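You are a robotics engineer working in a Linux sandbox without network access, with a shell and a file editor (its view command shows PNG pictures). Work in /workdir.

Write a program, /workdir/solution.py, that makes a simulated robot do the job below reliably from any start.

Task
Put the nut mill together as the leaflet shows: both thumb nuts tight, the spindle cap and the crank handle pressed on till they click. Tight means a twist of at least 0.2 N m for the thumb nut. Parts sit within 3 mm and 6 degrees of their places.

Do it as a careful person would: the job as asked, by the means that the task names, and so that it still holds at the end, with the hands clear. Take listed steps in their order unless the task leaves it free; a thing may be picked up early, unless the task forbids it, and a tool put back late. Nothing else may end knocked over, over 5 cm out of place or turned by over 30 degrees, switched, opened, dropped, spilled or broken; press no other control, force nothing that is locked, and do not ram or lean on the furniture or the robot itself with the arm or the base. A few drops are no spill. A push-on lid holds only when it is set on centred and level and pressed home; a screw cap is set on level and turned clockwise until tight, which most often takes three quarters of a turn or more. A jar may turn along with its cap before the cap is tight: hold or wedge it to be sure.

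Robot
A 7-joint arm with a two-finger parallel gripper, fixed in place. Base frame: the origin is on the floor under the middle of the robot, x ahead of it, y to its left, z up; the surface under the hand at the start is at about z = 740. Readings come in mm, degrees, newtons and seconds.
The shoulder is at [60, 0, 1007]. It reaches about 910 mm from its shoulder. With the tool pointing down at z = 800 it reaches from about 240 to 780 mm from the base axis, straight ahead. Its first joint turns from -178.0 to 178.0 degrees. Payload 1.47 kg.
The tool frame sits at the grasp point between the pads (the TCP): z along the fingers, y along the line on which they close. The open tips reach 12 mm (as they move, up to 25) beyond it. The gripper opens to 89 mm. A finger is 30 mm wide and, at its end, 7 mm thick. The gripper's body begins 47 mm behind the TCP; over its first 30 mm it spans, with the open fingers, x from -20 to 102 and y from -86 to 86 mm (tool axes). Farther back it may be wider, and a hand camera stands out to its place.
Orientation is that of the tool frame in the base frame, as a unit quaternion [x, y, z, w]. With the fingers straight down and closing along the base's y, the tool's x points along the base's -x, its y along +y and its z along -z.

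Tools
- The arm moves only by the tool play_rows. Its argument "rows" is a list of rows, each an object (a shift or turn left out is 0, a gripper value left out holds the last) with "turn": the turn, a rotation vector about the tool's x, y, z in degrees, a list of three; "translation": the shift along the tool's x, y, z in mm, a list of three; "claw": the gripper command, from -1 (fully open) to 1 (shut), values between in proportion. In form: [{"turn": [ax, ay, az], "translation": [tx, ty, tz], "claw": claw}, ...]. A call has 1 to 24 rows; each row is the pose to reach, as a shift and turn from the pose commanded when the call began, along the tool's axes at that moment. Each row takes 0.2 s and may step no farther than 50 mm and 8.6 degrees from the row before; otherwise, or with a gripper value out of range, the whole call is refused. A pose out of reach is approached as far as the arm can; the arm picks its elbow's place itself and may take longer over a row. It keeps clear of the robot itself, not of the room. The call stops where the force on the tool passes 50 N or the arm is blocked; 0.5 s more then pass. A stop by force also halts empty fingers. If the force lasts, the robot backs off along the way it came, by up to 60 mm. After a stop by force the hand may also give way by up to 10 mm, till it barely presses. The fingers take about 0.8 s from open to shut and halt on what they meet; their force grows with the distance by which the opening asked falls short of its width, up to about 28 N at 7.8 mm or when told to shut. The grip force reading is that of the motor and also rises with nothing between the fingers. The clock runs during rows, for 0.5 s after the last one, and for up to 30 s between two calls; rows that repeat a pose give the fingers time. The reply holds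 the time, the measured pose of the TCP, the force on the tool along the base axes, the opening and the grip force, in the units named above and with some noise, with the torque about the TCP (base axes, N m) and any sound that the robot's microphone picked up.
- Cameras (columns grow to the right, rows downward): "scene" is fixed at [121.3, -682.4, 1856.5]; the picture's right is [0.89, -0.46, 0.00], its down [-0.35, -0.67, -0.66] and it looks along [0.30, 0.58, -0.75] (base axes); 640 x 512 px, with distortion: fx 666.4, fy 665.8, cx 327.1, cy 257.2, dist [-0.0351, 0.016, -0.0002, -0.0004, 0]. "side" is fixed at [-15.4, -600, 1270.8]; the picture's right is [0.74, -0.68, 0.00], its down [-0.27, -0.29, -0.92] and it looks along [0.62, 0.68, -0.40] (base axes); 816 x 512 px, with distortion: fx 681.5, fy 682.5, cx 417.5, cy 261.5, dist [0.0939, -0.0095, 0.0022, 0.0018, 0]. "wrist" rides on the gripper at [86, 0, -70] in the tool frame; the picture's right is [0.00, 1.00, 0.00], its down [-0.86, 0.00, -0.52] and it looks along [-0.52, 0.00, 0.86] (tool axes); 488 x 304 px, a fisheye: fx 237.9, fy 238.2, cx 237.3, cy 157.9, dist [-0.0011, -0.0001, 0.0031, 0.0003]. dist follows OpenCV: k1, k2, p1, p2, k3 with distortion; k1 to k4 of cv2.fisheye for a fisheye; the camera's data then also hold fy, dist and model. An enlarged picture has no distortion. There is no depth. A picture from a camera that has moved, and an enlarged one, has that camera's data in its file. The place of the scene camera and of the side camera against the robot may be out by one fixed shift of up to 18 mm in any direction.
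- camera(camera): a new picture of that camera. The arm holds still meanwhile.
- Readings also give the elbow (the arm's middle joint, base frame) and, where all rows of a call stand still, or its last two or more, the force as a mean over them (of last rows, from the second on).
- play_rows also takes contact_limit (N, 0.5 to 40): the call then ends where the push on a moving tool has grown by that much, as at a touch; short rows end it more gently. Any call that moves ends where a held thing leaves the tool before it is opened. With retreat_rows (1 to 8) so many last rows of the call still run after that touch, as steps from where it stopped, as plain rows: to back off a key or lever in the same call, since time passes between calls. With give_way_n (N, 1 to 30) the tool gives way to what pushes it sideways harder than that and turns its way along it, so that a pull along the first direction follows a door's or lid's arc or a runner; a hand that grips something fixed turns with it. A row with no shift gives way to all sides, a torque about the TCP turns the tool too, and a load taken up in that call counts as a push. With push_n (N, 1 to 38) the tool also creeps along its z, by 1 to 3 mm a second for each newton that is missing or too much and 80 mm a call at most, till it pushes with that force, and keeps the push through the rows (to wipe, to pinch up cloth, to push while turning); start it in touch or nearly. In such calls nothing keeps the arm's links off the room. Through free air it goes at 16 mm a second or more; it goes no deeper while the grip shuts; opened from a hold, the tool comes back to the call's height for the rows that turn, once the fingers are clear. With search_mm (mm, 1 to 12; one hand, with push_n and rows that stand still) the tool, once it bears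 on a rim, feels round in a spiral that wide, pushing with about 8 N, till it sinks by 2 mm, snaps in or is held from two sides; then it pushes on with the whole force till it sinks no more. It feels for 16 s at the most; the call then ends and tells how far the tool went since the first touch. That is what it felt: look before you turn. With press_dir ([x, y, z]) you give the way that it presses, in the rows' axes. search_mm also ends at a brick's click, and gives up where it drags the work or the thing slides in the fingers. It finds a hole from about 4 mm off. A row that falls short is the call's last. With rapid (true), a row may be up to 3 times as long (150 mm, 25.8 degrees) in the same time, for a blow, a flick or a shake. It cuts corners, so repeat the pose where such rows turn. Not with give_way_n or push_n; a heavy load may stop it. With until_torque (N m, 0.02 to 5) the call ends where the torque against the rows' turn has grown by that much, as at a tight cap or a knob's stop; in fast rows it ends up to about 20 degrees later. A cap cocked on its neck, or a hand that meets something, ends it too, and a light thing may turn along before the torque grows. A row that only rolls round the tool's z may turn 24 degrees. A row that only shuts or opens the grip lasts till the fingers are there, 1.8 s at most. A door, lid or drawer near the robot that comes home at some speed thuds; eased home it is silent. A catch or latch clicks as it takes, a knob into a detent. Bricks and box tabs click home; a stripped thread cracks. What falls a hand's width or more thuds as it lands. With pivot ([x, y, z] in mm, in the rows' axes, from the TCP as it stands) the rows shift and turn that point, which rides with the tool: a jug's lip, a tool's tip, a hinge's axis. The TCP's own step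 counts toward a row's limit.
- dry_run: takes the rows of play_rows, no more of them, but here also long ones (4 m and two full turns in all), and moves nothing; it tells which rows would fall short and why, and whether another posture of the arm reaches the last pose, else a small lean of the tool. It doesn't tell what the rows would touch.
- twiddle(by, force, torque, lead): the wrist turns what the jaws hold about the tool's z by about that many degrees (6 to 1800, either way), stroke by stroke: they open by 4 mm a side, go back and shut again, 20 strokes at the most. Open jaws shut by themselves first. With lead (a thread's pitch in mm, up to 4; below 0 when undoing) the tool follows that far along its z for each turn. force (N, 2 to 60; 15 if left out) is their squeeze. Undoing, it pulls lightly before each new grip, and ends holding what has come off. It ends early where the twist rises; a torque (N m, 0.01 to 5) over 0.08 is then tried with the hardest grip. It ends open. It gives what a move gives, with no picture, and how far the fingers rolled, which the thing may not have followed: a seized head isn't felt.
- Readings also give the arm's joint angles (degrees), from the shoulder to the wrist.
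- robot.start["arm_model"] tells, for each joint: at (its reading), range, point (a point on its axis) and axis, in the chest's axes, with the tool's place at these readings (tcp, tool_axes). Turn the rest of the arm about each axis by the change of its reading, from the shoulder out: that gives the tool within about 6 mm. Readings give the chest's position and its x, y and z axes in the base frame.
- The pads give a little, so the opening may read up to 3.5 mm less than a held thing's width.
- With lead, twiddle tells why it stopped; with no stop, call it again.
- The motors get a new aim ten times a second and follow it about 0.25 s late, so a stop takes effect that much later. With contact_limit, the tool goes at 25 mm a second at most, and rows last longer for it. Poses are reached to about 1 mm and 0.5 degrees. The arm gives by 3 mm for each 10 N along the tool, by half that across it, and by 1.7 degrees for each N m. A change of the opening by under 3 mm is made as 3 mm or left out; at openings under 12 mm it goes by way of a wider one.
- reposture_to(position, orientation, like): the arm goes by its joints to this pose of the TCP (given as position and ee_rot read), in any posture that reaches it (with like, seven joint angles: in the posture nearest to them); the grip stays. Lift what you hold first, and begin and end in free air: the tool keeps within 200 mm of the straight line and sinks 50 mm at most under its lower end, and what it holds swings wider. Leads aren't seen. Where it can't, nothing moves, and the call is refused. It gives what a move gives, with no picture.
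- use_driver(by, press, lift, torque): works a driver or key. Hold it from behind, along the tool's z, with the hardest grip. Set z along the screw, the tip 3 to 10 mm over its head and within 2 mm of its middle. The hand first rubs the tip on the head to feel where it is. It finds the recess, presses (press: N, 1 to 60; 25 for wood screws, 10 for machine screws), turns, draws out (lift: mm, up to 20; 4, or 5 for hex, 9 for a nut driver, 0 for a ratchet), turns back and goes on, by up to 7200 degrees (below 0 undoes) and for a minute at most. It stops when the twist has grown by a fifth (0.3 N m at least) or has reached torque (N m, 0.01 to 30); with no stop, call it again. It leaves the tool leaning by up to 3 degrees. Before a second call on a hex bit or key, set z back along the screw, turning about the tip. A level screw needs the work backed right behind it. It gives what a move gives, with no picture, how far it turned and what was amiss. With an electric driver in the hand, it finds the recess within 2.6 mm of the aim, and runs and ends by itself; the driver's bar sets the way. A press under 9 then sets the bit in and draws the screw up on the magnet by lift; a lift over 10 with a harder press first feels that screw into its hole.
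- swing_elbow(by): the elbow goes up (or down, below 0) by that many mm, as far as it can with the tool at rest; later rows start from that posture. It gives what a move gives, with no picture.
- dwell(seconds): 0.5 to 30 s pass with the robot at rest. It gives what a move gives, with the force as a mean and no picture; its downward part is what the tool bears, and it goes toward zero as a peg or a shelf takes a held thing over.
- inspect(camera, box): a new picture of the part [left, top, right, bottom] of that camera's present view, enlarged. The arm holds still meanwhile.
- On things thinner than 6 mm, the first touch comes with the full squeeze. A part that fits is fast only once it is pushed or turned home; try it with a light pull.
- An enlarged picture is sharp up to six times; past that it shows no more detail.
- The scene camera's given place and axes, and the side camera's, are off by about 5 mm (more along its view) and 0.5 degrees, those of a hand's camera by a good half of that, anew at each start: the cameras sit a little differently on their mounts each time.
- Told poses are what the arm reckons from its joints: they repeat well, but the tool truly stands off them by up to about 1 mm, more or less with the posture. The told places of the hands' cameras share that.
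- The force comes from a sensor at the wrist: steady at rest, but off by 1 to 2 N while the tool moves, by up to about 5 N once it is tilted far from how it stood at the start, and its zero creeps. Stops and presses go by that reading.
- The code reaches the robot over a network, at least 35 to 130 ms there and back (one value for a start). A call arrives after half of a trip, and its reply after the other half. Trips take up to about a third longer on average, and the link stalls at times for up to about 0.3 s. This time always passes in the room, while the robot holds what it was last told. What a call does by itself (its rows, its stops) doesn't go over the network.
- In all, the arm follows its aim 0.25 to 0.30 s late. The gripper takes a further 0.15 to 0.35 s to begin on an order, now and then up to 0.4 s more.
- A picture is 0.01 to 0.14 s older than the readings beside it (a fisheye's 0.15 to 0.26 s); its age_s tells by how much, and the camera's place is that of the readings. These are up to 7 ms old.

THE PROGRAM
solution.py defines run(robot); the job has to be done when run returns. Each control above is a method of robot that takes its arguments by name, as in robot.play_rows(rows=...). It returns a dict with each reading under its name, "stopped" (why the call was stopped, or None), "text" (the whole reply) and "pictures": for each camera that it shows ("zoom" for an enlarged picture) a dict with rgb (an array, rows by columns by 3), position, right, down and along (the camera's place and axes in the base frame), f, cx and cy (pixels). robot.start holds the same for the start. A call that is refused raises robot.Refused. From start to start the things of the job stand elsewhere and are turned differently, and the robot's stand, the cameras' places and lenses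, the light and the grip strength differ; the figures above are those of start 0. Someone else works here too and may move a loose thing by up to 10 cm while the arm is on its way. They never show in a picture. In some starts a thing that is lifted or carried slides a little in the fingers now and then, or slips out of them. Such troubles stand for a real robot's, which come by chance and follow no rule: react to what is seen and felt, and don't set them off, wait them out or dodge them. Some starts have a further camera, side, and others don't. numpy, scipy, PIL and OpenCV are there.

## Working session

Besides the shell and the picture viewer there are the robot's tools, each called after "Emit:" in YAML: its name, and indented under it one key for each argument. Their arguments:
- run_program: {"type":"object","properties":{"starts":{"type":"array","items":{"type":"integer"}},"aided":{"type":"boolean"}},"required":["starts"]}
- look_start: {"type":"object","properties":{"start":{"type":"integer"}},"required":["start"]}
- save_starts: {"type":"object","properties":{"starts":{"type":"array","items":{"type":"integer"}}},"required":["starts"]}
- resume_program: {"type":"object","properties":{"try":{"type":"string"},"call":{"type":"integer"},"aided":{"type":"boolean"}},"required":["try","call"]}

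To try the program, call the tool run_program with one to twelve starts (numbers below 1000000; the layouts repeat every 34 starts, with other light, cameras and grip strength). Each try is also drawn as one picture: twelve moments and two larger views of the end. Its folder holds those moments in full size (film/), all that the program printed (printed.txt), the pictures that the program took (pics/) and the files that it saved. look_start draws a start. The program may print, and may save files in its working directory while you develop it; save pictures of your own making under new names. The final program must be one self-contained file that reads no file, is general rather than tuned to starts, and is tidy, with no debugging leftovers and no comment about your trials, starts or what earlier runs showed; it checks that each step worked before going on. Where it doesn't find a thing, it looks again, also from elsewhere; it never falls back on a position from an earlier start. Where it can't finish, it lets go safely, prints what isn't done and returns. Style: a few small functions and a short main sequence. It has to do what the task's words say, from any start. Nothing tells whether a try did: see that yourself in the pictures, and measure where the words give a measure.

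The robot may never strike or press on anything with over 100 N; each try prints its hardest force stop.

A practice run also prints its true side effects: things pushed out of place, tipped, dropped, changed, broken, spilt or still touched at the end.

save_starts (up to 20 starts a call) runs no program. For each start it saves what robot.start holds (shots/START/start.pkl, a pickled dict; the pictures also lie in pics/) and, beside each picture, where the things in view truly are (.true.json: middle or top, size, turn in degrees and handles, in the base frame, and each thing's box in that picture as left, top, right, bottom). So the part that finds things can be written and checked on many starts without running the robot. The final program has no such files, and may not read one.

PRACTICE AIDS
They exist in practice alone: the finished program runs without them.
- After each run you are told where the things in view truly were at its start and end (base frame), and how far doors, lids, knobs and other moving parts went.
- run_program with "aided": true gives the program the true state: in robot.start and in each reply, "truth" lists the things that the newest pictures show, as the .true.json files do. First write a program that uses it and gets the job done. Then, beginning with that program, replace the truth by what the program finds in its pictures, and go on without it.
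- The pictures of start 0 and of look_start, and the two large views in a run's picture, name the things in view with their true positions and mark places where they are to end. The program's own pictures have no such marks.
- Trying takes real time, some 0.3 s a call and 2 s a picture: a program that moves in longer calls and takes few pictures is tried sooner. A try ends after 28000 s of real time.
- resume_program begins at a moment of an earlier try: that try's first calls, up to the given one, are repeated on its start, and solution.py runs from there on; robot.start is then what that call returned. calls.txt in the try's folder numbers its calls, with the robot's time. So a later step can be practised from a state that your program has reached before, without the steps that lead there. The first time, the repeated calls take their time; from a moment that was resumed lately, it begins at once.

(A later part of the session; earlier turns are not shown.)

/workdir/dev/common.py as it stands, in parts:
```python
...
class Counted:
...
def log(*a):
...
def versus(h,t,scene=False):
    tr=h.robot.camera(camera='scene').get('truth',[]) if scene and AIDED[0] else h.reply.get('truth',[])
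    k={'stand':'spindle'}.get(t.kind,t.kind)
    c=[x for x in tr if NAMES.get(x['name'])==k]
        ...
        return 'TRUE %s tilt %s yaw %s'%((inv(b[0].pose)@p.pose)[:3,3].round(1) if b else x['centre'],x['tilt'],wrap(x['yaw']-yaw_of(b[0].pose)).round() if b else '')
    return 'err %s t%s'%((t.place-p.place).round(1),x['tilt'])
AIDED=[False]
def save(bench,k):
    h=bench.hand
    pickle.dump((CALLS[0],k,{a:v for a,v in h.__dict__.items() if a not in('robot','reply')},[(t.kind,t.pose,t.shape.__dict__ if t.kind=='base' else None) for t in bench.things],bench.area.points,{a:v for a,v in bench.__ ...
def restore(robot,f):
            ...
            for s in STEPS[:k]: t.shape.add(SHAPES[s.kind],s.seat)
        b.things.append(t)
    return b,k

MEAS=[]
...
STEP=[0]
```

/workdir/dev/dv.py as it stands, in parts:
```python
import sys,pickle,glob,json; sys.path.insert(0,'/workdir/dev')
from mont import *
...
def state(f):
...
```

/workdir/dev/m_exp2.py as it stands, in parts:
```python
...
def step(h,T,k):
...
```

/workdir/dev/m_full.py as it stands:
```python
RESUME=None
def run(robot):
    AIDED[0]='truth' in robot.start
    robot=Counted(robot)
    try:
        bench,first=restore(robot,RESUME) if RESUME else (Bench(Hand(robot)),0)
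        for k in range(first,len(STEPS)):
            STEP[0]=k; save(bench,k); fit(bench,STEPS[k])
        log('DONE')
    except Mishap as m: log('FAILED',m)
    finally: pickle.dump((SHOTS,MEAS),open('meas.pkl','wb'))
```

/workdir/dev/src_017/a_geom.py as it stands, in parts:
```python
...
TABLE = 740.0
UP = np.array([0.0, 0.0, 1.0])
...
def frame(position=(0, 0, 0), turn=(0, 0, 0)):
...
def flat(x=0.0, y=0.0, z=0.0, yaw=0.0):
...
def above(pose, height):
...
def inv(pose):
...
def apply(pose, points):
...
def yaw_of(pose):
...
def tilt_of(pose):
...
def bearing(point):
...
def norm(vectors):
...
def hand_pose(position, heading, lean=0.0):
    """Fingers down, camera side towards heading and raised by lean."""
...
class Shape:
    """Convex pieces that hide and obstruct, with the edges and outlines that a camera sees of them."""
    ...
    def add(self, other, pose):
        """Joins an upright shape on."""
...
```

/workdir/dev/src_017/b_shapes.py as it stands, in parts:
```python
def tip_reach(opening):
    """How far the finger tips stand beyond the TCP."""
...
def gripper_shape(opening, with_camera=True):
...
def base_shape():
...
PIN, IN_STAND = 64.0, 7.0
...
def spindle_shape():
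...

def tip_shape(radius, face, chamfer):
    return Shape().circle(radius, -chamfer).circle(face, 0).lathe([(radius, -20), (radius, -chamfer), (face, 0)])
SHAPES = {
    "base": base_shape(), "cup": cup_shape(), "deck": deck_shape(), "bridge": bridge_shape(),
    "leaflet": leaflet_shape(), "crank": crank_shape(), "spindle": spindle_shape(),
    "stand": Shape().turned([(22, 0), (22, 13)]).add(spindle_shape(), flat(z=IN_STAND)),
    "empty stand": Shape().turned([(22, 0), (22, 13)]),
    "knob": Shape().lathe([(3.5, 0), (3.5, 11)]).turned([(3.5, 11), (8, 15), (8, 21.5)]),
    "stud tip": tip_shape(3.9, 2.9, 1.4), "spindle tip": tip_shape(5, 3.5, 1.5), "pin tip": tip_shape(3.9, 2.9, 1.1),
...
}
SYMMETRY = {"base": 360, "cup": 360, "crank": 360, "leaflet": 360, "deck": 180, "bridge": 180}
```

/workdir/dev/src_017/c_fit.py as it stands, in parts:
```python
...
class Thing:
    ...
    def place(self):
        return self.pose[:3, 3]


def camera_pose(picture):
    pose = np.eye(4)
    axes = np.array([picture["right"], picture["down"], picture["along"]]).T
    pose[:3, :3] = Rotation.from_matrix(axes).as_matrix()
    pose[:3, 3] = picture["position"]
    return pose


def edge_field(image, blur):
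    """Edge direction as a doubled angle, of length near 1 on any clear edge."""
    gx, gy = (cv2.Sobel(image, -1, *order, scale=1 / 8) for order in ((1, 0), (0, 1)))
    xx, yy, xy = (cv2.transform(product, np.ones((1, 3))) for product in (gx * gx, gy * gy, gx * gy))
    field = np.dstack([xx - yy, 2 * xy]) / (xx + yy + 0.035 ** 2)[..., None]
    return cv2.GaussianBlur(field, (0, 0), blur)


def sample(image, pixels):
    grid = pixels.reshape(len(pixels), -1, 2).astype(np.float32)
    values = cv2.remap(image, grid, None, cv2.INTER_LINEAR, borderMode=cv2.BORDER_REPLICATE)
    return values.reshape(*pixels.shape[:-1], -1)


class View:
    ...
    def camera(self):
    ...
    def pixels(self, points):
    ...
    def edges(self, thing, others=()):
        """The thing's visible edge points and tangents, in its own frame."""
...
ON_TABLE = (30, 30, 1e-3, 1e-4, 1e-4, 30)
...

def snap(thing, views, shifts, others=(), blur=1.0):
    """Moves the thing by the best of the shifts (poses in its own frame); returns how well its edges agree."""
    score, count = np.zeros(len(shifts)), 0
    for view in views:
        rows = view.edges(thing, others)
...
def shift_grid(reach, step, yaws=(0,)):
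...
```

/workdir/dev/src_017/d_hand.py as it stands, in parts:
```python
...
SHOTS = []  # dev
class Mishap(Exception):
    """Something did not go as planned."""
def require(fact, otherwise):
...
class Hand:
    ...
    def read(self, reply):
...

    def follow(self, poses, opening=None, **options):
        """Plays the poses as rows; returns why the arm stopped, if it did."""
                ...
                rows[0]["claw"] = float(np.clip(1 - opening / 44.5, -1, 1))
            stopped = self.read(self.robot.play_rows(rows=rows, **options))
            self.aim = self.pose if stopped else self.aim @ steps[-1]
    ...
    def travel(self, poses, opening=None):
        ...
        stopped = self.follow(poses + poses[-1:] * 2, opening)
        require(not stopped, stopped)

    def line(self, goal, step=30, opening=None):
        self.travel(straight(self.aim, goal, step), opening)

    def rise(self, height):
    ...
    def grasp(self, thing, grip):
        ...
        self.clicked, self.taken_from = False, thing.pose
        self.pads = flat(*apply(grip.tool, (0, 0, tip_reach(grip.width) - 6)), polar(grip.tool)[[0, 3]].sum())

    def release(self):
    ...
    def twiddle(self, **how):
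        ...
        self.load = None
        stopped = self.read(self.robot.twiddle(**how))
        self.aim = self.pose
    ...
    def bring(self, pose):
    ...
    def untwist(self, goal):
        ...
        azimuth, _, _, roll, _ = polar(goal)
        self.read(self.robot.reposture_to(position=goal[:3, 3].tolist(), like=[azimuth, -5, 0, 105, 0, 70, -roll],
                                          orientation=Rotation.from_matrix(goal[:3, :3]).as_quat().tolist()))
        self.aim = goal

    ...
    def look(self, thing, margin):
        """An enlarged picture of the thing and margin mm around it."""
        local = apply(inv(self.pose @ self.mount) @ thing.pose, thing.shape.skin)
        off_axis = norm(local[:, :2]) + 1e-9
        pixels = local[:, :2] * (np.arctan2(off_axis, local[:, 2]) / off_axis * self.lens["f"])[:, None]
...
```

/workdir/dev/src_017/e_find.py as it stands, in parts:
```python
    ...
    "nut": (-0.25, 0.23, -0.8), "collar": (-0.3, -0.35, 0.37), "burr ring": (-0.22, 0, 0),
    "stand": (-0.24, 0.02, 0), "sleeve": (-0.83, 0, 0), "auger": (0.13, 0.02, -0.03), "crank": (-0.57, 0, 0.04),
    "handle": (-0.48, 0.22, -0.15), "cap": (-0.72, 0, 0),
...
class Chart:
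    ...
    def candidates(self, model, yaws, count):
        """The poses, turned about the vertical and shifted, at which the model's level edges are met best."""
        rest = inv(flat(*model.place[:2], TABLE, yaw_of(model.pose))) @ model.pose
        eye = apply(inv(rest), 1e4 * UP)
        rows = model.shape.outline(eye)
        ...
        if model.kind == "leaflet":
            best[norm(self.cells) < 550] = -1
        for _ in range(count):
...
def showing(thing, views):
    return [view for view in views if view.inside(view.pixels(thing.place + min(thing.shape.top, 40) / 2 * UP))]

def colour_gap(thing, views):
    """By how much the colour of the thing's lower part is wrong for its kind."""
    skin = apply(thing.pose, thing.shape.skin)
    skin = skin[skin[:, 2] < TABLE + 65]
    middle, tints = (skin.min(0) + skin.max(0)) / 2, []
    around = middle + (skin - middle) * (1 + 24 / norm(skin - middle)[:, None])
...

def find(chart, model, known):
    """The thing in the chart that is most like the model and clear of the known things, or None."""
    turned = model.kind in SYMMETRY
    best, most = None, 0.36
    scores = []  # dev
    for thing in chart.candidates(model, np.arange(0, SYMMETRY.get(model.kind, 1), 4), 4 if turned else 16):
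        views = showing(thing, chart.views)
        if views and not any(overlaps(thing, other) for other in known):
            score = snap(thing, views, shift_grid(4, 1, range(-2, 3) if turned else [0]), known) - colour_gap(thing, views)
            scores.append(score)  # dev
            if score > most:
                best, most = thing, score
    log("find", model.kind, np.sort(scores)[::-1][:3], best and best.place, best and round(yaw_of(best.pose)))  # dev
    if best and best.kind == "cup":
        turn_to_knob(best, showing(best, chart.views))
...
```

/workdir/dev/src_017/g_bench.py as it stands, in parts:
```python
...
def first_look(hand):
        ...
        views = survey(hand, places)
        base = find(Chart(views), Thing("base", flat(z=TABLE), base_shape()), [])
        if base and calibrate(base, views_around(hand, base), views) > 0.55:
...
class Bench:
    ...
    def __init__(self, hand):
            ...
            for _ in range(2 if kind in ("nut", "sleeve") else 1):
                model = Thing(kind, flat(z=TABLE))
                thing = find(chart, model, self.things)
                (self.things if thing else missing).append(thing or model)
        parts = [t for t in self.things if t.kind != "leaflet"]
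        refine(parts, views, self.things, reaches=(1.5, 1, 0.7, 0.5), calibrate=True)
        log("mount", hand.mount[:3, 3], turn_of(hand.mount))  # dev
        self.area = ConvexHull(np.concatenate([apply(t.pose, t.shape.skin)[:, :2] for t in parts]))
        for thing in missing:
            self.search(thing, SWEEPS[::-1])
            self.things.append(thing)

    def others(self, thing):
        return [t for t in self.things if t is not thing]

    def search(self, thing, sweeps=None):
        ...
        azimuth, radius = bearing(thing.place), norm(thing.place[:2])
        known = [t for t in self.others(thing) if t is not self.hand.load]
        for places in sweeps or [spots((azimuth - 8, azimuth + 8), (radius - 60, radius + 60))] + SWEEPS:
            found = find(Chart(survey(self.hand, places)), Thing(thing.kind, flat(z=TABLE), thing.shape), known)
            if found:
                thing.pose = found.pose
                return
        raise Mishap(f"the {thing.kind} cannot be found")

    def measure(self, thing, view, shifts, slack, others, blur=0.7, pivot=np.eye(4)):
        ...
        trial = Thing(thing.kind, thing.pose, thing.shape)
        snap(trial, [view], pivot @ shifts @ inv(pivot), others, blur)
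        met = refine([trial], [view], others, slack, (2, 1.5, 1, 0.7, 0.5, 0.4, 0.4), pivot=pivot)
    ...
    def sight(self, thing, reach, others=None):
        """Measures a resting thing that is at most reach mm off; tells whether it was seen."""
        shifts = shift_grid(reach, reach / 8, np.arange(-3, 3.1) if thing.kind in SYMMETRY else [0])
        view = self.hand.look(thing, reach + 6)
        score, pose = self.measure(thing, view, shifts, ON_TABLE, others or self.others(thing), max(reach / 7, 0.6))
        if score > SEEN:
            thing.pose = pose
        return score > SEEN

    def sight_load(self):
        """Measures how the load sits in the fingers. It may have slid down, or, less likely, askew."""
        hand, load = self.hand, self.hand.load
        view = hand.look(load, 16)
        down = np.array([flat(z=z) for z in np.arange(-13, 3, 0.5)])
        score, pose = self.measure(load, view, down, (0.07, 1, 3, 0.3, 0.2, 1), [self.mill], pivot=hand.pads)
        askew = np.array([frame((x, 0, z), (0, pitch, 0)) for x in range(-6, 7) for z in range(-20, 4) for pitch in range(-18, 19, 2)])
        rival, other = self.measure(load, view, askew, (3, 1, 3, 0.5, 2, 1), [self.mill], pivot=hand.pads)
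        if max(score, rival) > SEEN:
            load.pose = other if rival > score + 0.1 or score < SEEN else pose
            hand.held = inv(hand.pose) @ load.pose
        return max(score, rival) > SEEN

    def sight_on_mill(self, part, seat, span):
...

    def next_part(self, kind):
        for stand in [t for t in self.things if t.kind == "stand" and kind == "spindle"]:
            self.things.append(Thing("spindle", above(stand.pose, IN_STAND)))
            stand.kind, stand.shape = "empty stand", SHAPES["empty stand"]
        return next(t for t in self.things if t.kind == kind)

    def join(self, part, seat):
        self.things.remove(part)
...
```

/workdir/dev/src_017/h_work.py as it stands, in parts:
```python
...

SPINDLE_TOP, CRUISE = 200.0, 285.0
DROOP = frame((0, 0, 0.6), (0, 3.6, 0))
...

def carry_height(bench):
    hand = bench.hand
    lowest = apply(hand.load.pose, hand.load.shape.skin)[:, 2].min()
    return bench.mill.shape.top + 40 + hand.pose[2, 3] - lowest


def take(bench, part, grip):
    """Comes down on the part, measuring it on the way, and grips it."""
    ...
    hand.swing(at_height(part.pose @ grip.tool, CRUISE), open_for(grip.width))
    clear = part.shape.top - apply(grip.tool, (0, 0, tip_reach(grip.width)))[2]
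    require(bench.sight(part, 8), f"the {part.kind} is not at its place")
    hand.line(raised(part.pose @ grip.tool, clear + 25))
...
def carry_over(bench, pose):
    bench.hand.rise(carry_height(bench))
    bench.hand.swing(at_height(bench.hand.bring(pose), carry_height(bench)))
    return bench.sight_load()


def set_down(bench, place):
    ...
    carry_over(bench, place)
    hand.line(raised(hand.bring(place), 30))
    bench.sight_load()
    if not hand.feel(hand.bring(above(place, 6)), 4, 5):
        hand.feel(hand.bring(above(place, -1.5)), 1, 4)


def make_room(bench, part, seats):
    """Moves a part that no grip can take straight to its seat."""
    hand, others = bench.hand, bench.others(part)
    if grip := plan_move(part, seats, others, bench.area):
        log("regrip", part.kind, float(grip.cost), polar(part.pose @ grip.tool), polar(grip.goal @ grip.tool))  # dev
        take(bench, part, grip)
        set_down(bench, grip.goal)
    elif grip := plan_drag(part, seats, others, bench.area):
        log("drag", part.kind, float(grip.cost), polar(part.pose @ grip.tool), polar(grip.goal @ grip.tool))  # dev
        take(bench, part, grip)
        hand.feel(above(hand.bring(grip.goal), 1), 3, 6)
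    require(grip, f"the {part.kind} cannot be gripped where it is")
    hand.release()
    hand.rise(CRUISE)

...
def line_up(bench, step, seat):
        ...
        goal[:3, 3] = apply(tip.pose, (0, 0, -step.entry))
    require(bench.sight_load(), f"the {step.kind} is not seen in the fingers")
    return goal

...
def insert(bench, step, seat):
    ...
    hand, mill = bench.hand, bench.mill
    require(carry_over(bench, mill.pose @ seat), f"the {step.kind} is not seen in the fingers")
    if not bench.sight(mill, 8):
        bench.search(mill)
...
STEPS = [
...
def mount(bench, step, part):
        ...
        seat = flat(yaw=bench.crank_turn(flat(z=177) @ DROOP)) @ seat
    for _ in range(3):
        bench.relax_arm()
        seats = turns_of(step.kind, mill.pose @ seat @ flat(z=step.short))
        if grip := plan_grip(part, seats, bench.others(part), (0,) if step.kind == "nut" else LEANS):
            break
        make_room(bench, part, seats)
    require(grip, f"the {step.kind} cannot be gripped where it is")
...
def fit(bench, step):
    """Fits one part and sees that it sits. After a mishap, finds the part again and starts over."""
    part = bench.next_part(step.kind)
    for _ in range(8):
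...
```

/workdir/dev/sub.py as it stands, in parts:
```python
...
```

```bash
cd /workdir; cat > src/f_plan.py <<'F'
# ---------------------------------------------------------------- choosing grips

# A hold: the part's width there, how far up the part the finger tips end, its place on it, the step between headings.
Hold = collections.namedtuple("Hold", "width low x y turn", defaults=(0, 0, 15))
HOLDS = {
    "cup": [Hold(4, 36.5, 0, -44, 180), Hold(4, 30, 0, 44, 180)], "deck": [Hold(54, 8)], "burr ring": [Hold(44, 17)],
    "spindle": [Hold(10, 104)], "auger": [Hold(20, 17)], "sleeve": [Hold(19, 52)], "hopper": [Hold(76, 40)],
    "bridge": [Hold(28, 1.5, 0, 0, 180)], "nut": [Hold(27, 2)], "collar": [Hold(24, 2)],
    "red ring": [Hold(36, 1.5)], "crank": [Hold(21, 2, turn=180), Hold(13, 1.5, 32, 0, 180), Hold(21, 8)],
    "cap": [Hold(22, 2)], "handle": [Hold(27, 12)],
}
SIDE_HOLDS = {
    "burr ring": [Hold(44, 10)], "spindle": [Hold(10, 56)], "auger": [Hold(20, 11)], "sleeve": [Hold(19, 45)],
    "hopper": [Hold(76, 36)], "nut": [Hold(27, 4)], "collar": [Hold(24, 4)], "red ring": [Hold(36, 3)],
    "crank": [Hold(8, 17, PIN)], "cap": [Hold(22, 4)], "handle": [Hold(27, 14)],
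}
DRAG_HOLDS = {"bridge": [Hold(28, 1.5, x, 0, 180) for x in (-48, 48, -56, 56)]}
Grip = collections.namedtuple("Grip", "cost width tool goal")
LEANS, SIDE_LEANS = (0, 8, 15, 22, 30, 38), (0, 35, 45, 55)
SHOULDER = np.array([60.0, 0.0, 1007.0])


def top_grips(hold, lean):
    """Tool poses in an upright part's frame. A leaning finger holds the part near its lower corner."""
    inset = min(9, 25 * np.sin(np.radians(lean)))
    place = hold.x, hold.y, hold.low + (15 - inset) * np.sin(np.radians(lean))
    return [hand_pose(place, heading, lean) @ frame((inset, 0, -tip_reach(hold.width)))
            for heading in range(0, 360, hold.turn)]


def side_grips(part, hold, lean):
    """Tool poses in a lying part's frame. The fingers slant towards its foot and nearly reach the table."""
    place, slant = apply(part.pose, (hold.x, hold.y, hold.low)), np.radians(lean)
    depth = min(place[2] - TABLE - 1.2, 14)
    across = min(depth / max(np.sin(slant), 1e-3), 30)
    back = (depth - across * np.sin(slant)) / np.cos(slant)
    tool = hand_pose(place, bearing(-part.pose[:3, 2]), lean) @ frame((15 - across, 0, back - tip_reach(hold.width)))
    return [inv(part.pose) @ tool @ flat(yaw=yaw) for yaw in (0, 180)]


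def open_for(width):
    return int(np.clip(width + 12, 20, 89))


def wrist_of(tool):
    flange = tool[:3, 3] - 247 * tool[:3, 2]
    outward = np.r_[flange[:2] - SHOULDER[:2], 0]
    outward -= tool[:3, 2] * (outward @ tool[:3, 2])
    return flange - 76 * outward / norm(outward)


def stretch(tool):
    """By how many mm the pose lies beyond the arm's easy reach."""
    return norm(wrist_of(tool) - SHOULDER) - 640


def forearm(tool):
    wrist = wrist_of(tool)
    elbow = (wrist + SHOULDER) / 2 + UP * np.sqrt(max(322 ** 2 - norm(wrist - SHOULDER) ** 2 / 4, 0))
    return np.linspace(wrist, elbow, 8)


def raised(tool, rise):
    """The pose lifted, and drawn in where the arm does not reach so high."""
    lifted = above(tool, rise)
    while stretch(lifted) > 0:
        lifted = frame(apply(flat(yaw=bearing(tool[:3, 3])), (-2, 0, 0))) @ lifted
    return lifted


class Room:
    """The obstacles on the table, and the area that is known to hold no others."""

    def __init__(self, things, area):
        self.things, self.area = things, area
        self.skin = np.concatenate([thing.skin for thing in things])

    def outside(self, points):
        return (points[..., :2] @ self.area.equations[:, :2].T + self.area.equations[:, 2]).max(-1)

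    def clearance(self, tool, opening):
        """The least room between the arm and the obstacles on its way down to the pose."""
        hand, near = gripper_shape(opening), self.skin[norm(self.skin[:, :2] - tool[:2, 3]) < 260]
        room = min(30, norm(self.skin[:, None] - forearm(tool)).min() - 55)
        for pose in (raised(tool, rise) for rise in (0, 12, 25, 45, 70, 100, 140)):
            local = apply(inv(pose), near)
            room = hand.distance(local[(abs(local - (25, 0, 0)) < (115, 125, 260)).all(1) & (local[:, 2] < 55)]).min(initial=room)
            for sheet in (thing for thing in self.things if thing.kind == "leaflet"):
                room = min(room, sheet.shape.distance(apply(inv(sheet.pose) @ pose, hand.skin)).min() - 4)
            if room < 1:
                break
        return room

    def cost(self, tool, opening):
        """How awkward it is to bring the tool there; infinite where it cannot go."""
        roll, lean = polar(tool)[3:]
        body = gripper_shape(opening).skin
        body = apply(tool, body[body[:, 2] < -45])
        low = body[body[:, 2] < TABLE + 70]
        if (stretch(tool) > 0 or norm(wrist_of(tool)[:2]) < 185 or abs(roll) > 162 - abs(lean) / 4 or tilt_of(tool) < 119
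                or body[:, 2].min() < TABLE + 8 or abs(lean) > 32 and self.outside(low).max(initial=0) > 70):
            return np.inf
        room = self.clearance(tool, opening)
        return np.inf if room < 1 else abs(roll) / 180 + 20 / room + max(0, stretch(tool) + 15) / 10 + max(0, -lean) / 20

    def places(self, part):
        """Free poses for the part as it rests: the roomiest for each way it may be turned, then the next best."""
        cells = np.stack(np.meshgrid(np.arange(200, 900, 5.0), np.arange(-650, 650, 5.0)), -1)
        room = 18 - self.outside(cells)
        for thing, z in itertools.product(self.things, (3, 45)):
            points = np.c_[cells.reshape(-1, 2), np.full(room.size, TABLE + z)]
            room = np.minimum(room, thing.shape.distance(apply(inv(thing.pose), points)).reshape(room.shape))
        rounds, centred = [[] for _ in range(8)], flat(*-part.middle[:2]) @ part.pose
        for yaw in range(0, 360 if part.oriented else 1, 30):
            outline = (apply(flat(yaw=yaw) @ centred, part.shape.skin)[:, :2] / 5 + 20).round().astype(np.int32)
            footprint = cv2.fillConvexPoly(np.zeros((41, 41), np.uint8), cv2.convexHull(outline), 1)
            free = cv2.erode(room.astype(np.float32), footprint)
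            worth = np.minimum(free, 40) - 0.2 * np.maximum(abs(norm(cells) - 550) - 120, 0) - 0.01 * norm(cells - part.place[:2])
            for places in rounds:
                spot = np.unravel_index(np.where(free > 6, worth, -np.inf).argmax(), free.shape)
                if free[spot] > 6:
                    places.append(flat(*cells[spot], 0, yaw) @ centred)
                free[norm(cells - cells[spot]) < 60] = 0
        return rounds


def plan_grip(part, goals, room, leans=None, holds=None):
    """The best grip that suits both where the part is and one of the goal poses, or None."""
    holds = holds or (SIDE_HOLDS if part.lying else HOLDS)
    leans = leans or (SIDE_LEANS if part.lying else LEANS)
    best = Grip(40, None, None, None)
    for (rank, hold), lean in itertools.product(enumerate(holds.get(part.kind, ())), leans):
        handicap, opening = 3 * rank ** 0.5 + (0 if part.lying else lean / 4), open_for(hold.width)
        if handicap + 1 > best.cost:
            continue
        tools = side_grips(part, hold, lean) if part.lying else top_grips(hold, lean)
        costs = [handicap + room.cost(part.pose @ tool, opening) for tool in tools]
        for k in np.argsort(costs)[:None if part.oriented else 1]:
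            for goal in goals if costs[k] + 0.6 < best.cost else ():
                cost = costs[k] + room.cost(goal @ tools[k], opening)
                if cost < best.cost:
                    best = Grip(cost, hold.width, tools[k], goal)
    return best if best.width else None


def turns_of(kind, pose):
    """The poses in which an upright part sits the same."""
    return [pose @ flat(yaw=yaw) for yaw in range(0, 360, SYMMETRY.get(kind, 15))]


def plan_move(part, seats, room):
    """A grip that stands the part in a free place from which it can go to its seat, or None."""
    for places in room.places(Thing(part.kind, flat(*part.place[:2], TABLE))):
        places = [place for place in places if plan_grip(Thing(part.kind, place), seats, room, (0,))]
        if grip := plan_grip(part, [turned for place in places for turned in turns_of(part.kind, place)], room):
            return grip
    return None


def plan_turn(part, seats, room):
    """A grip that lays a lying part down elsewhere, so that the hand can then set it upright; or None."""
    stands = seats
    if part.kind != "spindle":
        rounds = room.places(Thing(part.kind, flat(*part.place[:2], TABLE)))
        stands = [turned for places in rounds for place in places[::4] for turned in turns_of(part.kind, place)[::2]]
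    for places in room.places(part):
        places = [place for place in places if plan_grip(Thing(part.kind, place), stands, room)]
        if grip := plan_grip(part, places, room):
            return grip
    return None


def plan_drag(part, seats, room):
    """A grip, too weak to lift the part, that slides it a short way to where it can be held well; or None."""
    for distance, heading in itertools.product((30, 45, 60, 80, 100) * (part.kind in DRAG_HOLDS), range(0, 360, 30)):
        shift = apply(flat(yaw=heading), (distance, 0, 0))
        moved = Thing(part.kind, frame(shift) @ part.pose)
        passing = [Thing(t.kind, frame(-k * shift) @ t.pose, t.shape) for t in room.things for k in np.linspace(0, 1, 6)]
        if (room.outside(moved.skin).max() < 18
                and min(t.shape.distance(apply(inv(t.pose), part.skin)).min() for t in passing) > 4
                and plan_grip(moved, seats, room, LEANS[:2])):
            if grip := plan_grip(part, [part.pose], Room(passing, room.area), holds=DRAG_HOLDS):
                return grip._replace(goal=moved.pose)
    return None


F
python3 - <<'F'
import sys; sys.path.insert(0,'dev')
from sub import sub
sub('src/b_shapes.py',
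('''    "stand": Shape().turned([(22, 0), (22, 13)]).add(spindle_shape(), flat(z=IN_STAND)),
    "empty stand": Shape().turned([(22, 0), (22, 13)]),
''','''    "stand": stand_shape(), "spindle in stand": spindle_shape().add(stand_shape(), flat(z=-IN_STAND)),
'''),
('''def tip_shape(''','''def stand_shape():
    return Shape().turned([(22, 0), (22, 13)])


def tip_shape('''),
('''"deck": 180, "bridge": 180}
''','''"deck": 180, "bridge": 180}


def on_side(height, slope=0.0):
    return frame((0, 0, TABLE + height), (0, 90 - slope, 0))


LYING = {
    "burr ring": [on_side(22)], "spindle": [on_side(15.25, -4.5)], "auger": [on_side(9.5)], "sleeve": [on_side(9.4)],
    "hopper": [on_side(25.2, 14.7)], "nut": [on_side(13.4)], "collar": [on_side(12)], "red ring": [on_side(18)],
    "crank": [on_side(10.5) @ flat(yaw=yaw) for yaw in (-87, 87)], "cap": [on_side(11)], "handle": [on_side(12.3, 2.7)],
}
'''))
sub('src/c_fit.py',
('''        return self.pose[:3, 3]

''','''        return self.pose[:3, 3]

    @property
    def skin(self):
        return apply(self.pose, self.shape.skin)

    @property
    def middle(self):
        return (self.skin.min(0) + self.skin.max(0)) / 2

    @property
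    def lying(self):
        return tilt_of(self.pose) > 45

    @property
    def oriented(self):
        """Whether it matters how the thing is turned on the table."""
        return self.lying or self.kind in SYMMETRY

    @property
    def level(self):
        """A level frame at the thing's middle, relative to the thing."""
        return inv(self.pose) @ flat(*self.middle)

'''),
('''def snap(thing, views, shifts, others=(), blur=1.0):
    """Moves the thing by the best of the shifts (poses in its own frame); returns how well its edges agree."""
    score, count = np.zeros(len(shifts)), 0
''','''def snap(thing, views, shifts, others=(), blur=1.0, pivot=np.eye(4)):
    """Moves the thing by the best of the shifts of the pivot; returns how well its edges then agree."""
    score, count, shifts = np.zeros(len(shifts)), 0, pivot @ shifts @ inv(pivot)
'''))
sub('src/e_find.py',
('"stand": (-0.24','"spindle": (-0.24'),
('''        rest = inv(flat(*model.place[:2], TABLE, yaw_of(model.pose))) @ model.pose
''','''        rest = flat(*-model.middle[:2], -TABLE) @ model.pose
'''),
('''view.pixels(thing.place + min(thing.shape.top, 40) / 2 * UP))]''','''view.pixels(np.r_[thing.middle[:2], TABLE + 15]))]'''),
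('''    skin = apply(thing.pose, thing.shape.skin)
    skin = skin[skin[:, 2] < TABLE + 65]
''','''    skin = thing.skin[thing.skin[:, 2] < TABLE + 65]
'''),
('''def find(chart, model, known):
    """The thing in the chart that is most like the model and clear of the known things, or None."""
    turned = model.kind in SYMMETRY
    best, most = None, 0.36
    scores = []  # dev
    for thing in chart.candidates(model, np.arange(0, SYMMETRY.get(model.kind, 1), 4), 4 if turned else 16):
        views = showing(thing, chart.views)
        if views and not any(overlaps(thing, other) for other in known):
            score = snap(thing, views, shift_grid(4, 1, range(-2, 3) if turned else [0]), known) - colour_gap(thing, views)
            scores.append(score)  # dev
            if score > most:
                best, most = thing, score
    log("find", model.kind, np.sort(scores)[::-1][:3], best and best.place, best and round(yaw_of(best.pose)))  # dev
''','''def standing(kind):
    if kind == "spindle":
        return Thing(kind, flat(z=TABLE + IN_STAND), SHAPES["spindle in stand"])
    return Thing(kind, flat(z=TABLE))


def find(chart, models, known):
    """The thing in the chart that is most like one of the models and clear of the known things, or None."""
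    best, most = None, 0.36
    scores = []  # dev
    for model in models:
        yaws = np.arange(0, 360 if model.lying else SYMMETRY.get(model.kind, 1), 4)
        shifts = shift_grid(4, 1, range(-2, 3) if model.oriented else [0])
        for thing in chart.candidates(model, yaws, 4 if model.kind in SYMMETRY else 16):
            views = showing(thing, chart.views)
            if views and not any(overlaps(thing, other) for other in known):
                score = snap(thing, views, shifts, known, pivot=thing.level) - colour_gap(thing, views)
                scores.append(score)  # dev
                if score > most:
                    best, most = thing, score
    log("find", model.kind, np.sort(scores)[::-1][:3], best and best.middle, best and best.lying)  # dev
'''))
F
grep -n "candidates(Thing" -B2 -A6 src/e_find.py
```

```text
128-def find_leaflet(chart):
129-    """Its ruled lines give its plane; sliding it along them gives its ends."""
130:    leaflet = next(chart.candidates(Thing("leaflet", flat(z=TABLE)), np.arange(-160, -40, 1.5), 1))
131-    snap(leaflet, chart.views, shift_grid(4, 1, (-1, -0.5, 0, 0.5, 1)))
132-    for _ in range(2):
133-        score = snap(leaflet, chart.views, np.array([flat(x) for x in range(-250, 251)]))
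134-    log("leaflet", float(score), leaflet.place, yaw_of(leaflet.pose))  # dev
135-    return [leaflet] if score > 0.3 else []
136-
```

```bash
cd /workdir; python3 - <<'F'
import sys; sys.path.insert(0,'dev')
from sub import sub
sub('src/e_find.py',('best[norm(self.cells) < 550] = -1','best[norm(self.cells) < 600] = -1'))
sub('src/g_bench.py',
('''Thing("base", flat(z=TABLE), base_shape()), [])''','''[Thing("base", flat(z=TABLE), base_shape())], [])'''),
('''                model = Thing(kind, flat(z=TABLE))
                thing = find(chart, model, self.things)
                (self.things if thing else missing).append(thing or model)
''','''                thing = find(chart, [standing(kind)], self.things)
                (self.things if thing else missing).append(thing or standing(kind))
'''),
('''        self.area = ConvexHull(np.concatenate([apply(t.pose, t.shape.skin)[:, :2] for t in parts]))
        for thing in missing:
            self.search(thing, SWEEPS[::-1])
            self.things.append(thing)

    def others(self, thing):
        return [t for t in self.things if t is not thing]
''','''        self.area = ConvexHull(np.concatenate([t.skin[:, :2] for t in parts]))
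        self.stand = Thing("stand", np.eye(4))
        for thing in missing:
            self.search(thing, SWEEPS[::-1])
            self.things.append(thing)
        spindle = self.part("spindle")
        spindle.shape, self.stand.pose = SHAPES["spindle"], above(spindle.pose, -IN_STAND)
        self.things.append(self.stand)

    def part(self, kind):
        return next(t for t in self.things if t.kind == kind)

    def others(self, thing):
        return [t for t in self.things if t is not thing]
'''),
('''        known = [t for t in self.others(thing) if t is not self.hand.load]
''','''        known = [t for t in self.others(thing) if t is not self.hand.load and (t.kind, thing.kind) != ("stand", "spindle")]
        models = [Thing("base", flat(z=TABLE), thing.shape) if thing is self.mill else standing(thing.kind)]
        models += [Thing(thing.kind, rest) for rest in LYING.get(thing.kind, ())]
'''),
('''            found = find(Chart(survey(self.hand, places)), Thing(thing.kind, flat(z=TABLE), thing.shape), known)
            if found:
                thing.pose = found.pose
                return
''','''            if found := find(Chart(survey(self.hand, places)), models, known):
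                thing.pose = found.pose
                if thing.kind == "spindle" and not thing.lying:
                    self.stand.pose = above(thing.pose, -IN_STAND)
                return
'''),
('snap(trial, [view], pivot @ shifts @ inv(pivot), others, blur)','snap(trial, [view], shifts, others, blur, pivot)'),
('''        """Measures a resting thing that is at most reach mm off; tells whether it was seen."""
        shifts = shift_grid(reach, reach / 8, np.arange(-3, 3.1) if thing.kind in SYMMETRY else [0])
        view = self.hand.look(thing, reach + 6)
        score, pose = self.measure(thing, view, shifts, ON_TABLE, others or self.others(thing), max(reach / 7, 0.6))
        if score > SEEN:
            thing.pose = pose
        return score > SEEN
''','''        """Measures a resting thing that is at most reach mm off; false if its place is in view and it is not there."""
        shifts = shift_grid(reach, reach / 8, np.arange(-3, 3.1) if thing.oriented else [0])
        view, others = self.hand.look(thing, reach + 6), others or self.others(thing)
        score, pose = self.measure(thing, view, shifts, ON_TABLE, others, max(reach / 7, 0.6), thing.level)
        if score > SEEN:
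            thing.pose = pose
        return score > SEEN or len(view.edges(thing, others)) < 25
'''),
('''        """Measures how the load sits in the fingers. It may have slid down, or, less likely, askew."""
        hand, load = self.hand, self.hand.load
        view = hand.look(load, 16)
        down = np.array([flat(z=z) for z in np.arange(-13, 3, 0.5)])
        score, pose = self.measure(load, view, down, (0.07, 1, 3, 0.3, 0.2, 1), [self.mill], pivot=hand.pads)
        askew = np.array([frame((x, 0, z), (0, pitch, 0)) for x in range(-6, 7) for z in range(-20, 4) for pitch in range(-18, 19, 2)])
        rival, other = self.measure(load, view, askew, (3, 1, 3, 0.5, 2, 1), [self.mill], pivot=hand.pads)
        if max(score, rival) > SEEN:
            load.pose = other if rival > score + 0.1 or score < SEEN else pose
            hand.held = inv(hand.pose) @ load.pose
        return max(score, rival) > SEEN
''','''        """Measures how the load sits in the fingers; it may have slid down in them."""
        hand, load = self.hand, self.hand.load
        view, slack = hand.look(load, 16), (0.07, 1, 3, 0.3, 0.2, 1)
        firm, slid = (self.measure(load, view, np.array([flat(z=z) for z in drops]), slack, [self.mill], pivot=hand.pads)
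                      for drops in (np.arange(-1.5, 2, 0.5), np.arange(-13, -1.5, 0.5)))
        score, pose = slid if slid[0] > firm[0] + 0.03 else firm
        if score > 0.3:
            load.pose, hand.held = pose, inv(hand.pose) @ pose
'''),
('''    def next_part(self, kind):
        for stand in [t for t in self.things if t.kind == "stand" and kind == "spindle"]:
            self.things.append(Thing("spindle", above(stand.pose, IN_STAND)))
            stand.kind, stand.shape = "empty stand", SHAPES["empty stand"]
        return next(t for t in self.things if t.kind == kind)

''',''))
sub('src/d_hand.py',
('''        self.pads = flat(*apply(grip.tool, (0, 0, tip_reach(grip.width) - 6)), polar(grip.tool)[[0, 3]].sum())
''','''        self.pads = flat(*apply(grip.tool, (0, 0, tip_reach(grip.width) - 6)), bearing(grip.tool[:3, 1]) + 90)
'''),
('''        local = apply(inv(self.pose @ self.mount) @ thing.pose, thing.shape.skin)
''','''        local = apply(inv(self.pose @ self.mount), thing.skin)
'''),
('''            stopped = self.read(self.robot.play_rows(rows=rows, **options))''','''            stopped = self.do("play_rows", rows=rows, **options)'''),
('''        stopped = self.read(self.robot.twiddle(**how))''','''        stopped = self.do("twiddle", **how)'''),
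('''        self.read(self.robot.reposture_to(position=goal[:3, 3].tolist(), like=[azimuth, -5, 0, 105, 0, 70, -roll],
                                          orientation=Rotation.from_matrix(goal[:3, :3]).as_quat().tolist()))
''','''        self.do("reposture_to", position=goal[:3, 3].tolist(), like=[azimuth, -5, 0, 105, 0, 70, -roll],
                orientation=Rotation.from_matrix(goal[:3, :3]).as_quat().tolist())
'''),
('''    def follow(self''','''    def do(self, control, **arguments):
        try:
            return self.read(getattr(self.robot, control)(**arguments))
        except self.robot.Refused as refusal:
            raise Mishap(f"the robot refuses: {refusal}") from None

    def follow(self'''),
('''        require(not stopped, stopped)
''','''        require(not stopped, stopped)
        if norm(self.pose[:3, 3] - self.aim[:3, 3]) > 8:
            self.aim = self.pose
            raise Mishap("the arm does not get there")
'''))
sub('src/h_work.py',
('SPINDLE_TOP, CRUISE = 200.0, 285.0','CRUISE = 285.0'),
('''def carry_height(bench):
    hand = bench.hand
    lowest = apply(hand.load.pose, hand.load.shape.skin)[:, 2].min()
    return bench.mill.shape.top + 40 + hand.pose[2, 3] - lowest


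''',''),
('''    clear = part.shape.top - apply(grip.tool, (0, 0, tip_reach(grip.width)))[2]
''','''    clear = part.skin[:, 2].max() - apply(part.pose @ grip.tool, (0, 0, tip_reach(grip.width)))[2]
'''),
('''    bench.hand.rise(carry_height(bench))
    bench.hand.swing(at_height(bench.hand.bring(pose), carry_height(bench)))
    return bench.sight_load()
''','''    """Carries the load over that pose, higher than the mill."""
    hand = bench.hand
    body = np.r_[apply(hand.held, hand.load.shape.skin), gripper_shape(round(hand.opening)).skin]
    height = bench.mill.shape.top + 40 - min((body @ tool[2, :3]).min() for tool in (hand.aim, hand.bring(pose)))
    hand.rise(height)
    hand.swing(at_height(hand.bring(pose), height))
    bench.sight_load()
'''),
('''    hand.line(raised(hand.bring(place), 30))
    bench.sight_load()
    if not hand.feel(hand.bring(above(place, 6)), 4, 5):
        hand.feel(hand.bring(above(place, -1.5)), 1, 4)
''','''    hand.line(raised(hand.bring(place), 30))
    bench.sight_load()
    if not hand.feel(hand.bring(above(place, 12)), 4, 5):
        hand.feel(hand.bring(above(place, -1.5)), 1, 4)
    part = hand.load
    hand.release()
    part.pose = place
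'''),
('''    hand, others = bench.hand, bench.others(part)
    if grip := plan_move(part, seats, others, bench.area):
''','''    hand, room = bench.hand, Room(bench.others(part), bench.area)
    grip = part.kind != "spindle" and plan_move(part, seats, room) or part.lying and plan_turn(part, seats, room)
    if grip:
'''),
('plan_drag(part, seats, others, bench.area)','plan_drag(part, seats, room)'),
('''        hand.feel(above(hand.bring(grip.goal), 1), 3, 6)
    require(grip, f"the {part.kind} cannot be gripped where it is")
    hand.release()
''','''        hand.feel(above(hand.bring(grip.goal), 1), 3, 6)
        hand.release()
    require(grip, f"the {part.kind} cannot be gripped where it is")
'''),
('''    require(bench.sight_load(), f"the {step.kind} is not seen in the fingers")
''','''    bench.sight_load()
'''),
('''    require(carry_over(bench, mill.pose @ seat), f"the {step.kind} is not seen in the fingers")
''','''    carry_over(bench, mill.pose @ seat)
'''),
('''    for _ in range(3):
        bench.relax_arm()''','''    for _ in range(4):
        bench.relax_arm()'''),
('''        if grip := plan_grip(part, seats, bench.others(part), (0,) if step.kind == "nut" else LEANS):
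            break
''','''        room, leans = Room(bench.others(part), bench.area), (0,) if step.kind == "nut" else None
        if grip := (step.kind == "spindle" or not part.lying) and plan_grip(part, seats, room, leans):
            break
'''),
('part = bench.next_part(step.kind)','part = bench.part(step.kind)'))
sub('dev/common.py',("k={'stand':'spindle'}.get(t.kind,t.kind)","k=t.kind"),
("return 'err %s t%s'%((t.place-p.place).round(1),x['tilt'])","return 'err %s t%s'%(((t.middle-x['centre']) if t.lying else (t.place-p.place)).round(1),x['tilt'])"),
("if a not in ('hand','things','mill','area')","if a not in ('hand','things','mill','area','stand')"),
("        b.things.append(t)\n","        if kind=='stand': b.stand=t\n        b.things.append(t)\n"))
F
cat > dev/t_plan.py <<'F'
from dv import *
import time
for n in map(int,sys.argv[1:]):
    T,area,_=state(f'runs/017_start{n}/state00.pkl')
    for t in list(T):
        if t.kind=='stand': T.append(Thing('spindle',above(t.pose,IN_STAND)))
    mill=T[0]; mill.shape=base_shape(); out=[]; t0=time.time()
    for s in STEPS:
        part=next(t for t in T if t.kind==s.kind)
        seat=flat(y=-5)@s.seat if s.kind=='cup' else s.seat
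        seats=turns_of(s.kind,mill.pose@seat@flat(z=s.short)); room=Room([t for t in T if t is not part],area)
        g=plan_grip(part,seats,room,(0,) if s.kind=='nut' else None)
        if g: out.append('%s %.1f/%d'%(s.kind[:4],g.cost,polar(part.pose@g.tool)[4]+.5))
        else:
            g=plan_move(part,seats,room); how='MOVE'
            if not g: g=plan_drag(part,seats,room); how='DRAG'
            out.append('%s %s %s'%(s.kind[:4],how,g and '%.1f/%d'%(g.cost,polar(part.pose@g.tool)[4]+.5)))
        T.remove(part); mill.shape.add(part.shape,s.seat)
    print(n,'%.0fs'%(time.time()-t0),', '.join(out))
F
python3 dev/t_plan.py 2 3 5 7 8 10 11 12 13 14 15 16; for n in 2 15 16; do grep -h "\] plan\|\] regrip\|\] drag" runs/017_start$n/log.txt | awk '{printf "%s %s %s %s; ",$2=="plan"?"":$2,$3,$4,$5~/^\[/?"":$5}'; echo; done
```

```text
2 16s cup 2.5/0, deck 4.3/0, burr 6.0/0, spin 5.5/15, auge 7.9/8, slee 2.6/0, slee 2.8/0, hopp 7.4/8, brid DRAG 17.1/38, nut 4.4/0, nut 4.8/0, coll 5.7/0, red  2.4/0, cran 7.8/0, cap 4.2/0, hand 5.2/8
3 11s cup 2.7/0, deck 4.2/0, burr 6.7/0, spin 2.0/0, auge 8.5/8, slee 2.6/0, slee 2.8/0, hopp 7.4/8, brid 3.9/0, nut 5.6/0, nut 4.9/0, coll 6.1/0, red  2.6/0, cran 8.1/0, cap 5.1/0, hand 2.9/0
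5 9s cup 2.7/0, deck 4.3/0, burr 6.2/0, spin 1.7/0, auge 7.9/8, slee 2.9/0, slee 3.0/0, hopp 7.8/8, brid 6.5/0, nut 6.1/0, nut 5.2/0, coll 6.3/0, red  2.9/0, cran 11.4/0, cap 4.2/0, hand 2.8/0
7 8s cup 2.8/0, deck 9.3/8, burr 6.3/0, spin 3.8/8, auge 7.6/8, slee 2.6/0, slee 4.0/0, hopp 7.5/8, brid 10.5/8, nut 4.8/0, nut 7.0/0, coll 6.7/0, red  2.6/0, cran 7.8/0, cap 3.8/0, hand 3.0/0
8 11s cup 2.9/0, deck MOVE 8.3/22, burr 6.2/0, spin 5.9/15, auge 7.8/8, slee 2.4/0, slee 6.7/15, hopp 7.3/8, brid 3.5/0, nut 4.7/0, nut 4.6/0, coll 5.9/0, red  2.6/0, cran 7.7/0, cap 4.1/0, hand 2.5/0
10 8s cup 2.7/0, deck 4.2/0, burr 6.2/0, spin 1.7/0, auge 9.6/8, slee 2.8/0, slee 2.8/0, hopp 7.4/8, brid 4.4/0, nut 6.5/0, nut 5.4/0, coll 8.1/8, red  2.9/0, cran 8.1/0, cap 3.8/0, hand 3.4/0
11 15s cup 2.9/0, deck MOVE 5.1/15, burr 6.1/0, spin 5.2/8, auge 7.5/8, slee 5.4/8, slee 2.6/0, hopp 7.4/8, brid 4.3/0, nut 5.9/0, nut 4.8/0, coll 6.4/0, red  3.4/0, cran 7.5/0, cap 3.7/0, hand 5.0/8
12 15s cup 2.6/0, deck MOVE 5.2/15, burr 6.0/0, spin 5.4/15, auge 7.9/8, slee 2.5/0, slee 3.7/0, hopp 7.4/8, brid 3.6/0, nut 4.7/0, nut 5.7/0, coll 5.8/0, red  7.9/22, cran 8.0/0, cap 4.0/0, hand 7.1/15
13 8s cup 2.8/0, deck 4.3/0, burr 6.6/0, spin 1.7/0, auge 7.4/8, slee 2.8/0, slee 2.9/0, hopp 7.5/8, brid 3.8/0, nut 5.6/0, nut 4.8/0, coll 7.3/0, red  2.6/0, cran 7.5/0, cap 3.8/0, hand 2.7/0
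14 12s cup 2.4/0, deck MOVE 5.5/15, burr 15.8/38, spin 7.2/22, auge 8.2/8, slee 2.8/0, slee 2.6/0, hopp 7.4/8, brid 3.4/0, nut 4.9/0, nut 4.5/0, coll 5.8/0, red  2.4/0, cran 7.5/0, cap 3.7/0, hand 2.8/0
15 15s cup 2.6/0, deck 10.4/8, burr 6.4/0, spin 5.4/15, auge 8.6/8, slee 4.6/8, slee 2.6/0, hopp 7.5/8, brid DRAG 24.9/30, nut 4.4/0, nut 4.9/0, coll 5.7/0, red  2.4/0, cran 8.7/0, cap 4.5/0, hand 2.5/0
16 16s cup 2.8/0, deck 4.3/0, burr 6.8/0, spin 1.7/0, auge 8.1/8, slee 3.3/0, slee 3.0/0, hopp 7.5/8, brid DRAG 33.7/38, nut 4.8/0, nut 5.1/0, coll 6.2/0, red  2.7/0, cran 7.7/0, cap 5.4/0, hand 3.3/0
 cup 2.47 ;  deck 4.26 ;  burr ring 6.01;  spindle 5.48 ;  auger 7.86 ;  sleeve 2.60 ;  sleeve 2.80 ;  hopper 7.40 ; drag bridge 17.12 ;  bridge 5.28 ;  nut 4.39 ;  nut 4.75 ;  collar 5.74 ;  red ring 2.36;  crank 7.84 ;  crank 7.89 ;  cap 4.24 ;  handle 5.17 ; 
 cup 2.64 ;  deck 10.45 ;  burr ring 6.42;  spindle 5.42 ;  auger 8.59 ;  sleeve 4.56 ;  sleeve 2.62 ;  hopper 7.51 ; drag bridge 25.70 ;  bridge 20.10 ;  nut 4.36 ;  nut 4.96 ;  collar 5.73 ;  collar 8.80 ;  collar 8.80 ;  collar 8.80 ;  collar 8.80 ;  collar 8.80 ;  collar 8.80 ;  collar 8.80 ; 
 cup 2.83 ;  deck 4.29 ;  burr ring 6.81;  spindle 1.65 ;  auger 8.09 ;  sleeve 3.28 ;  sleeve 3.00 ;  hopper 7.48 ; drag bridge 30.57 ;  bridge 7.17 ;  nut 4.79 ;  nut 5.14 ;  collar 6.17 ;  red ring 2.68;  crank 7.74 ;  cap 5.43 ;  handle 3.25 ; 
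```

```bash
cd /workdir; python3 - <<'F'
import sys; sys.path.insert(0,'dev')
from sub import sub
sub('src/g_bench.py',('(np.arange(-1.5, 2, 0.5), np.arange(-13, -1.5, 0.5))','(np.r_[-1.5:2:0.5], np.r_[-13:-1.5:0.5, 2:6:0.5])'))
F
cat > dev/m_lay.py <<'F'
RESUME=None
KINDS=['sleeve','auger','burr ring','nut','collar','red ring','cap','handle','hopper','crank']
def lay(bench,part,rng):
    hand=bench.hand; room=Room(bench.others(part),bench.area); hold=HOLDS[part.kind][0]
    if part.kind=='crank': hold=Hold(8,17,PIN,0,180)
    if part.kind=='spindle': hold=Hold(10,70)
    op=open_for(hold.width); tools=[t@flat(yaw=180) for t in top_grips(hold,30)]
    c=[room.cost(part.pose@t,op) for t in tools]; k=int(np.argmin(c))
    if not np.isfinite(c[k]): return False
    tool=tools[k]; body=np.r_[apply(inv(tool),part.shape.skin),gripper_shape(op).skin]
    opts=[]
    for pl in [p for r in room.places(Thing(part.kind,LYING[part.kind][0]))[:4] for p in r]:
        t=hand_pose((0,0,0),bearing(-pl[:3,2]),58); mid=Thing(part.kind,t@inv(tool)).middle
        t[:2,3]=Thing(part.kind,pl).middle[:2]-mid[:2]; t[2,3]=TABLE+2-(body@t[2,:3]).min()
        if room.cost(t,op)<6: opts.append(t)
    if not opts: return False
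    t=opts[rng.integers(len(opts))]
    take(bench,part,Grip(0,hold.width,tool,None)); carry_over(bench,t@hand.held); hand.line(raised(t,25)); hand.feel(t,4,5); hand.release(); hand.rise(CRUISE)
    return True
def relay(bench,part,rng):
    room=Room(bench.others(part),bench.area); pl=[p for r in room.places(part) for p in r]; rng.shuffle(pl)
    for p in pl[:20]:
        if grip:=plan_grip(part,[p],room,(0,)):
            take(bench,part,grip); set_down(bench,p); bench.hand.rise(CRUISE); return
def run(robot):
    AIDED[0]='truth' in robot.start
    robot=Counted(robot)
    try:
        bench,first=restore(robot,RESUME) if RESUME else (Bench(Hand(robot)),0)
        rng=np.random.default_rng(int(bench.mill.place[0])); hand=bench.hand
        for k in range(first,4):
            STEP[0]=k; save(bench,k)
            if k==3:
                part=bench.part('spindle'); log('LAY spindle',lay(bench,part,rng),versus(hand,part,True))
            fit(bench,STEPS[k])
        STEP[0]=4
        for kind in KINDS:
            part=bench.part(kind)
            try:
                bench.relax_arm()
                if not lay(bench,part,rng): log('NOLAY',kind); continue
                log('LAY',kind,versus(hand,part,True))
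                bench.search(part); log('FOUND',kind,part.lying,part.middle,versus(hand,part,True))
                if part.lying and rng.random()<0.4: relay(bench,part,rng); log('RELAID',versus(hand,part,True))
                step=next(s for s in STEPS if s.kind==kind)
                for _ in range(3):
                    bench.relax_arm()
                    if part.lying: make_room(bench,part,turns_of(kind,bench.mill.pose@step.seat@flat(z=step.short)))
                log('STOOD',kind,(inv(bench.mill.pose)@part.pose)[:3,3],versus(hand,part,True))
            except Mishap as m:
                log('MISHAP',m,versus(hand,part,True)); back_off(bench)
        log('DONE')
    except Mishap as m: log('FAILED',m)
    finally: pickle.dump((SHOTS,MEAS),open('meas.pkl','wb'))
F
python3 - <<'F'
import sys; sys.path.insert(0,'/workdir/dev')
from sub import sub
sub('/workdir/src/g_bench.py',('''            if found := find(Chart(survey(self.hand, places)), models, known):
''','''            found = find(Chart(survey(self.hand, places)), models, known)
            FINDS.append((len(SHOTS) - 2 * len(places), len(SHOTS), thing.kind, [(t.kind, t.pose.copy()) for t in known], STEP[0], self.hand.robot.camera(camera="scene").get("truth") if AIDED[0] else None))  # dev
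            if found:
'''))
sub('/workdir/dev/common.py',("MEAS=[]","MEAS=[]; FINDS=[]"))
sub('/workdir/dev/m_lay.py',("open('meas.pkl','wb'))","open('meas.pkl','wb')); pickle.dump(FINDS,open('finds.pkl','wb'))"))
sub('/workdir/dev/m_full.py',("open('meas.pkl','wb'))","open('meas.pkl','wb')); pickle.dump(FINDS,open('finds.pkl','wb'))"))
F
bash dev/build.sh dev/common.py dev/m_lay.py
```

```text
(no output)
```

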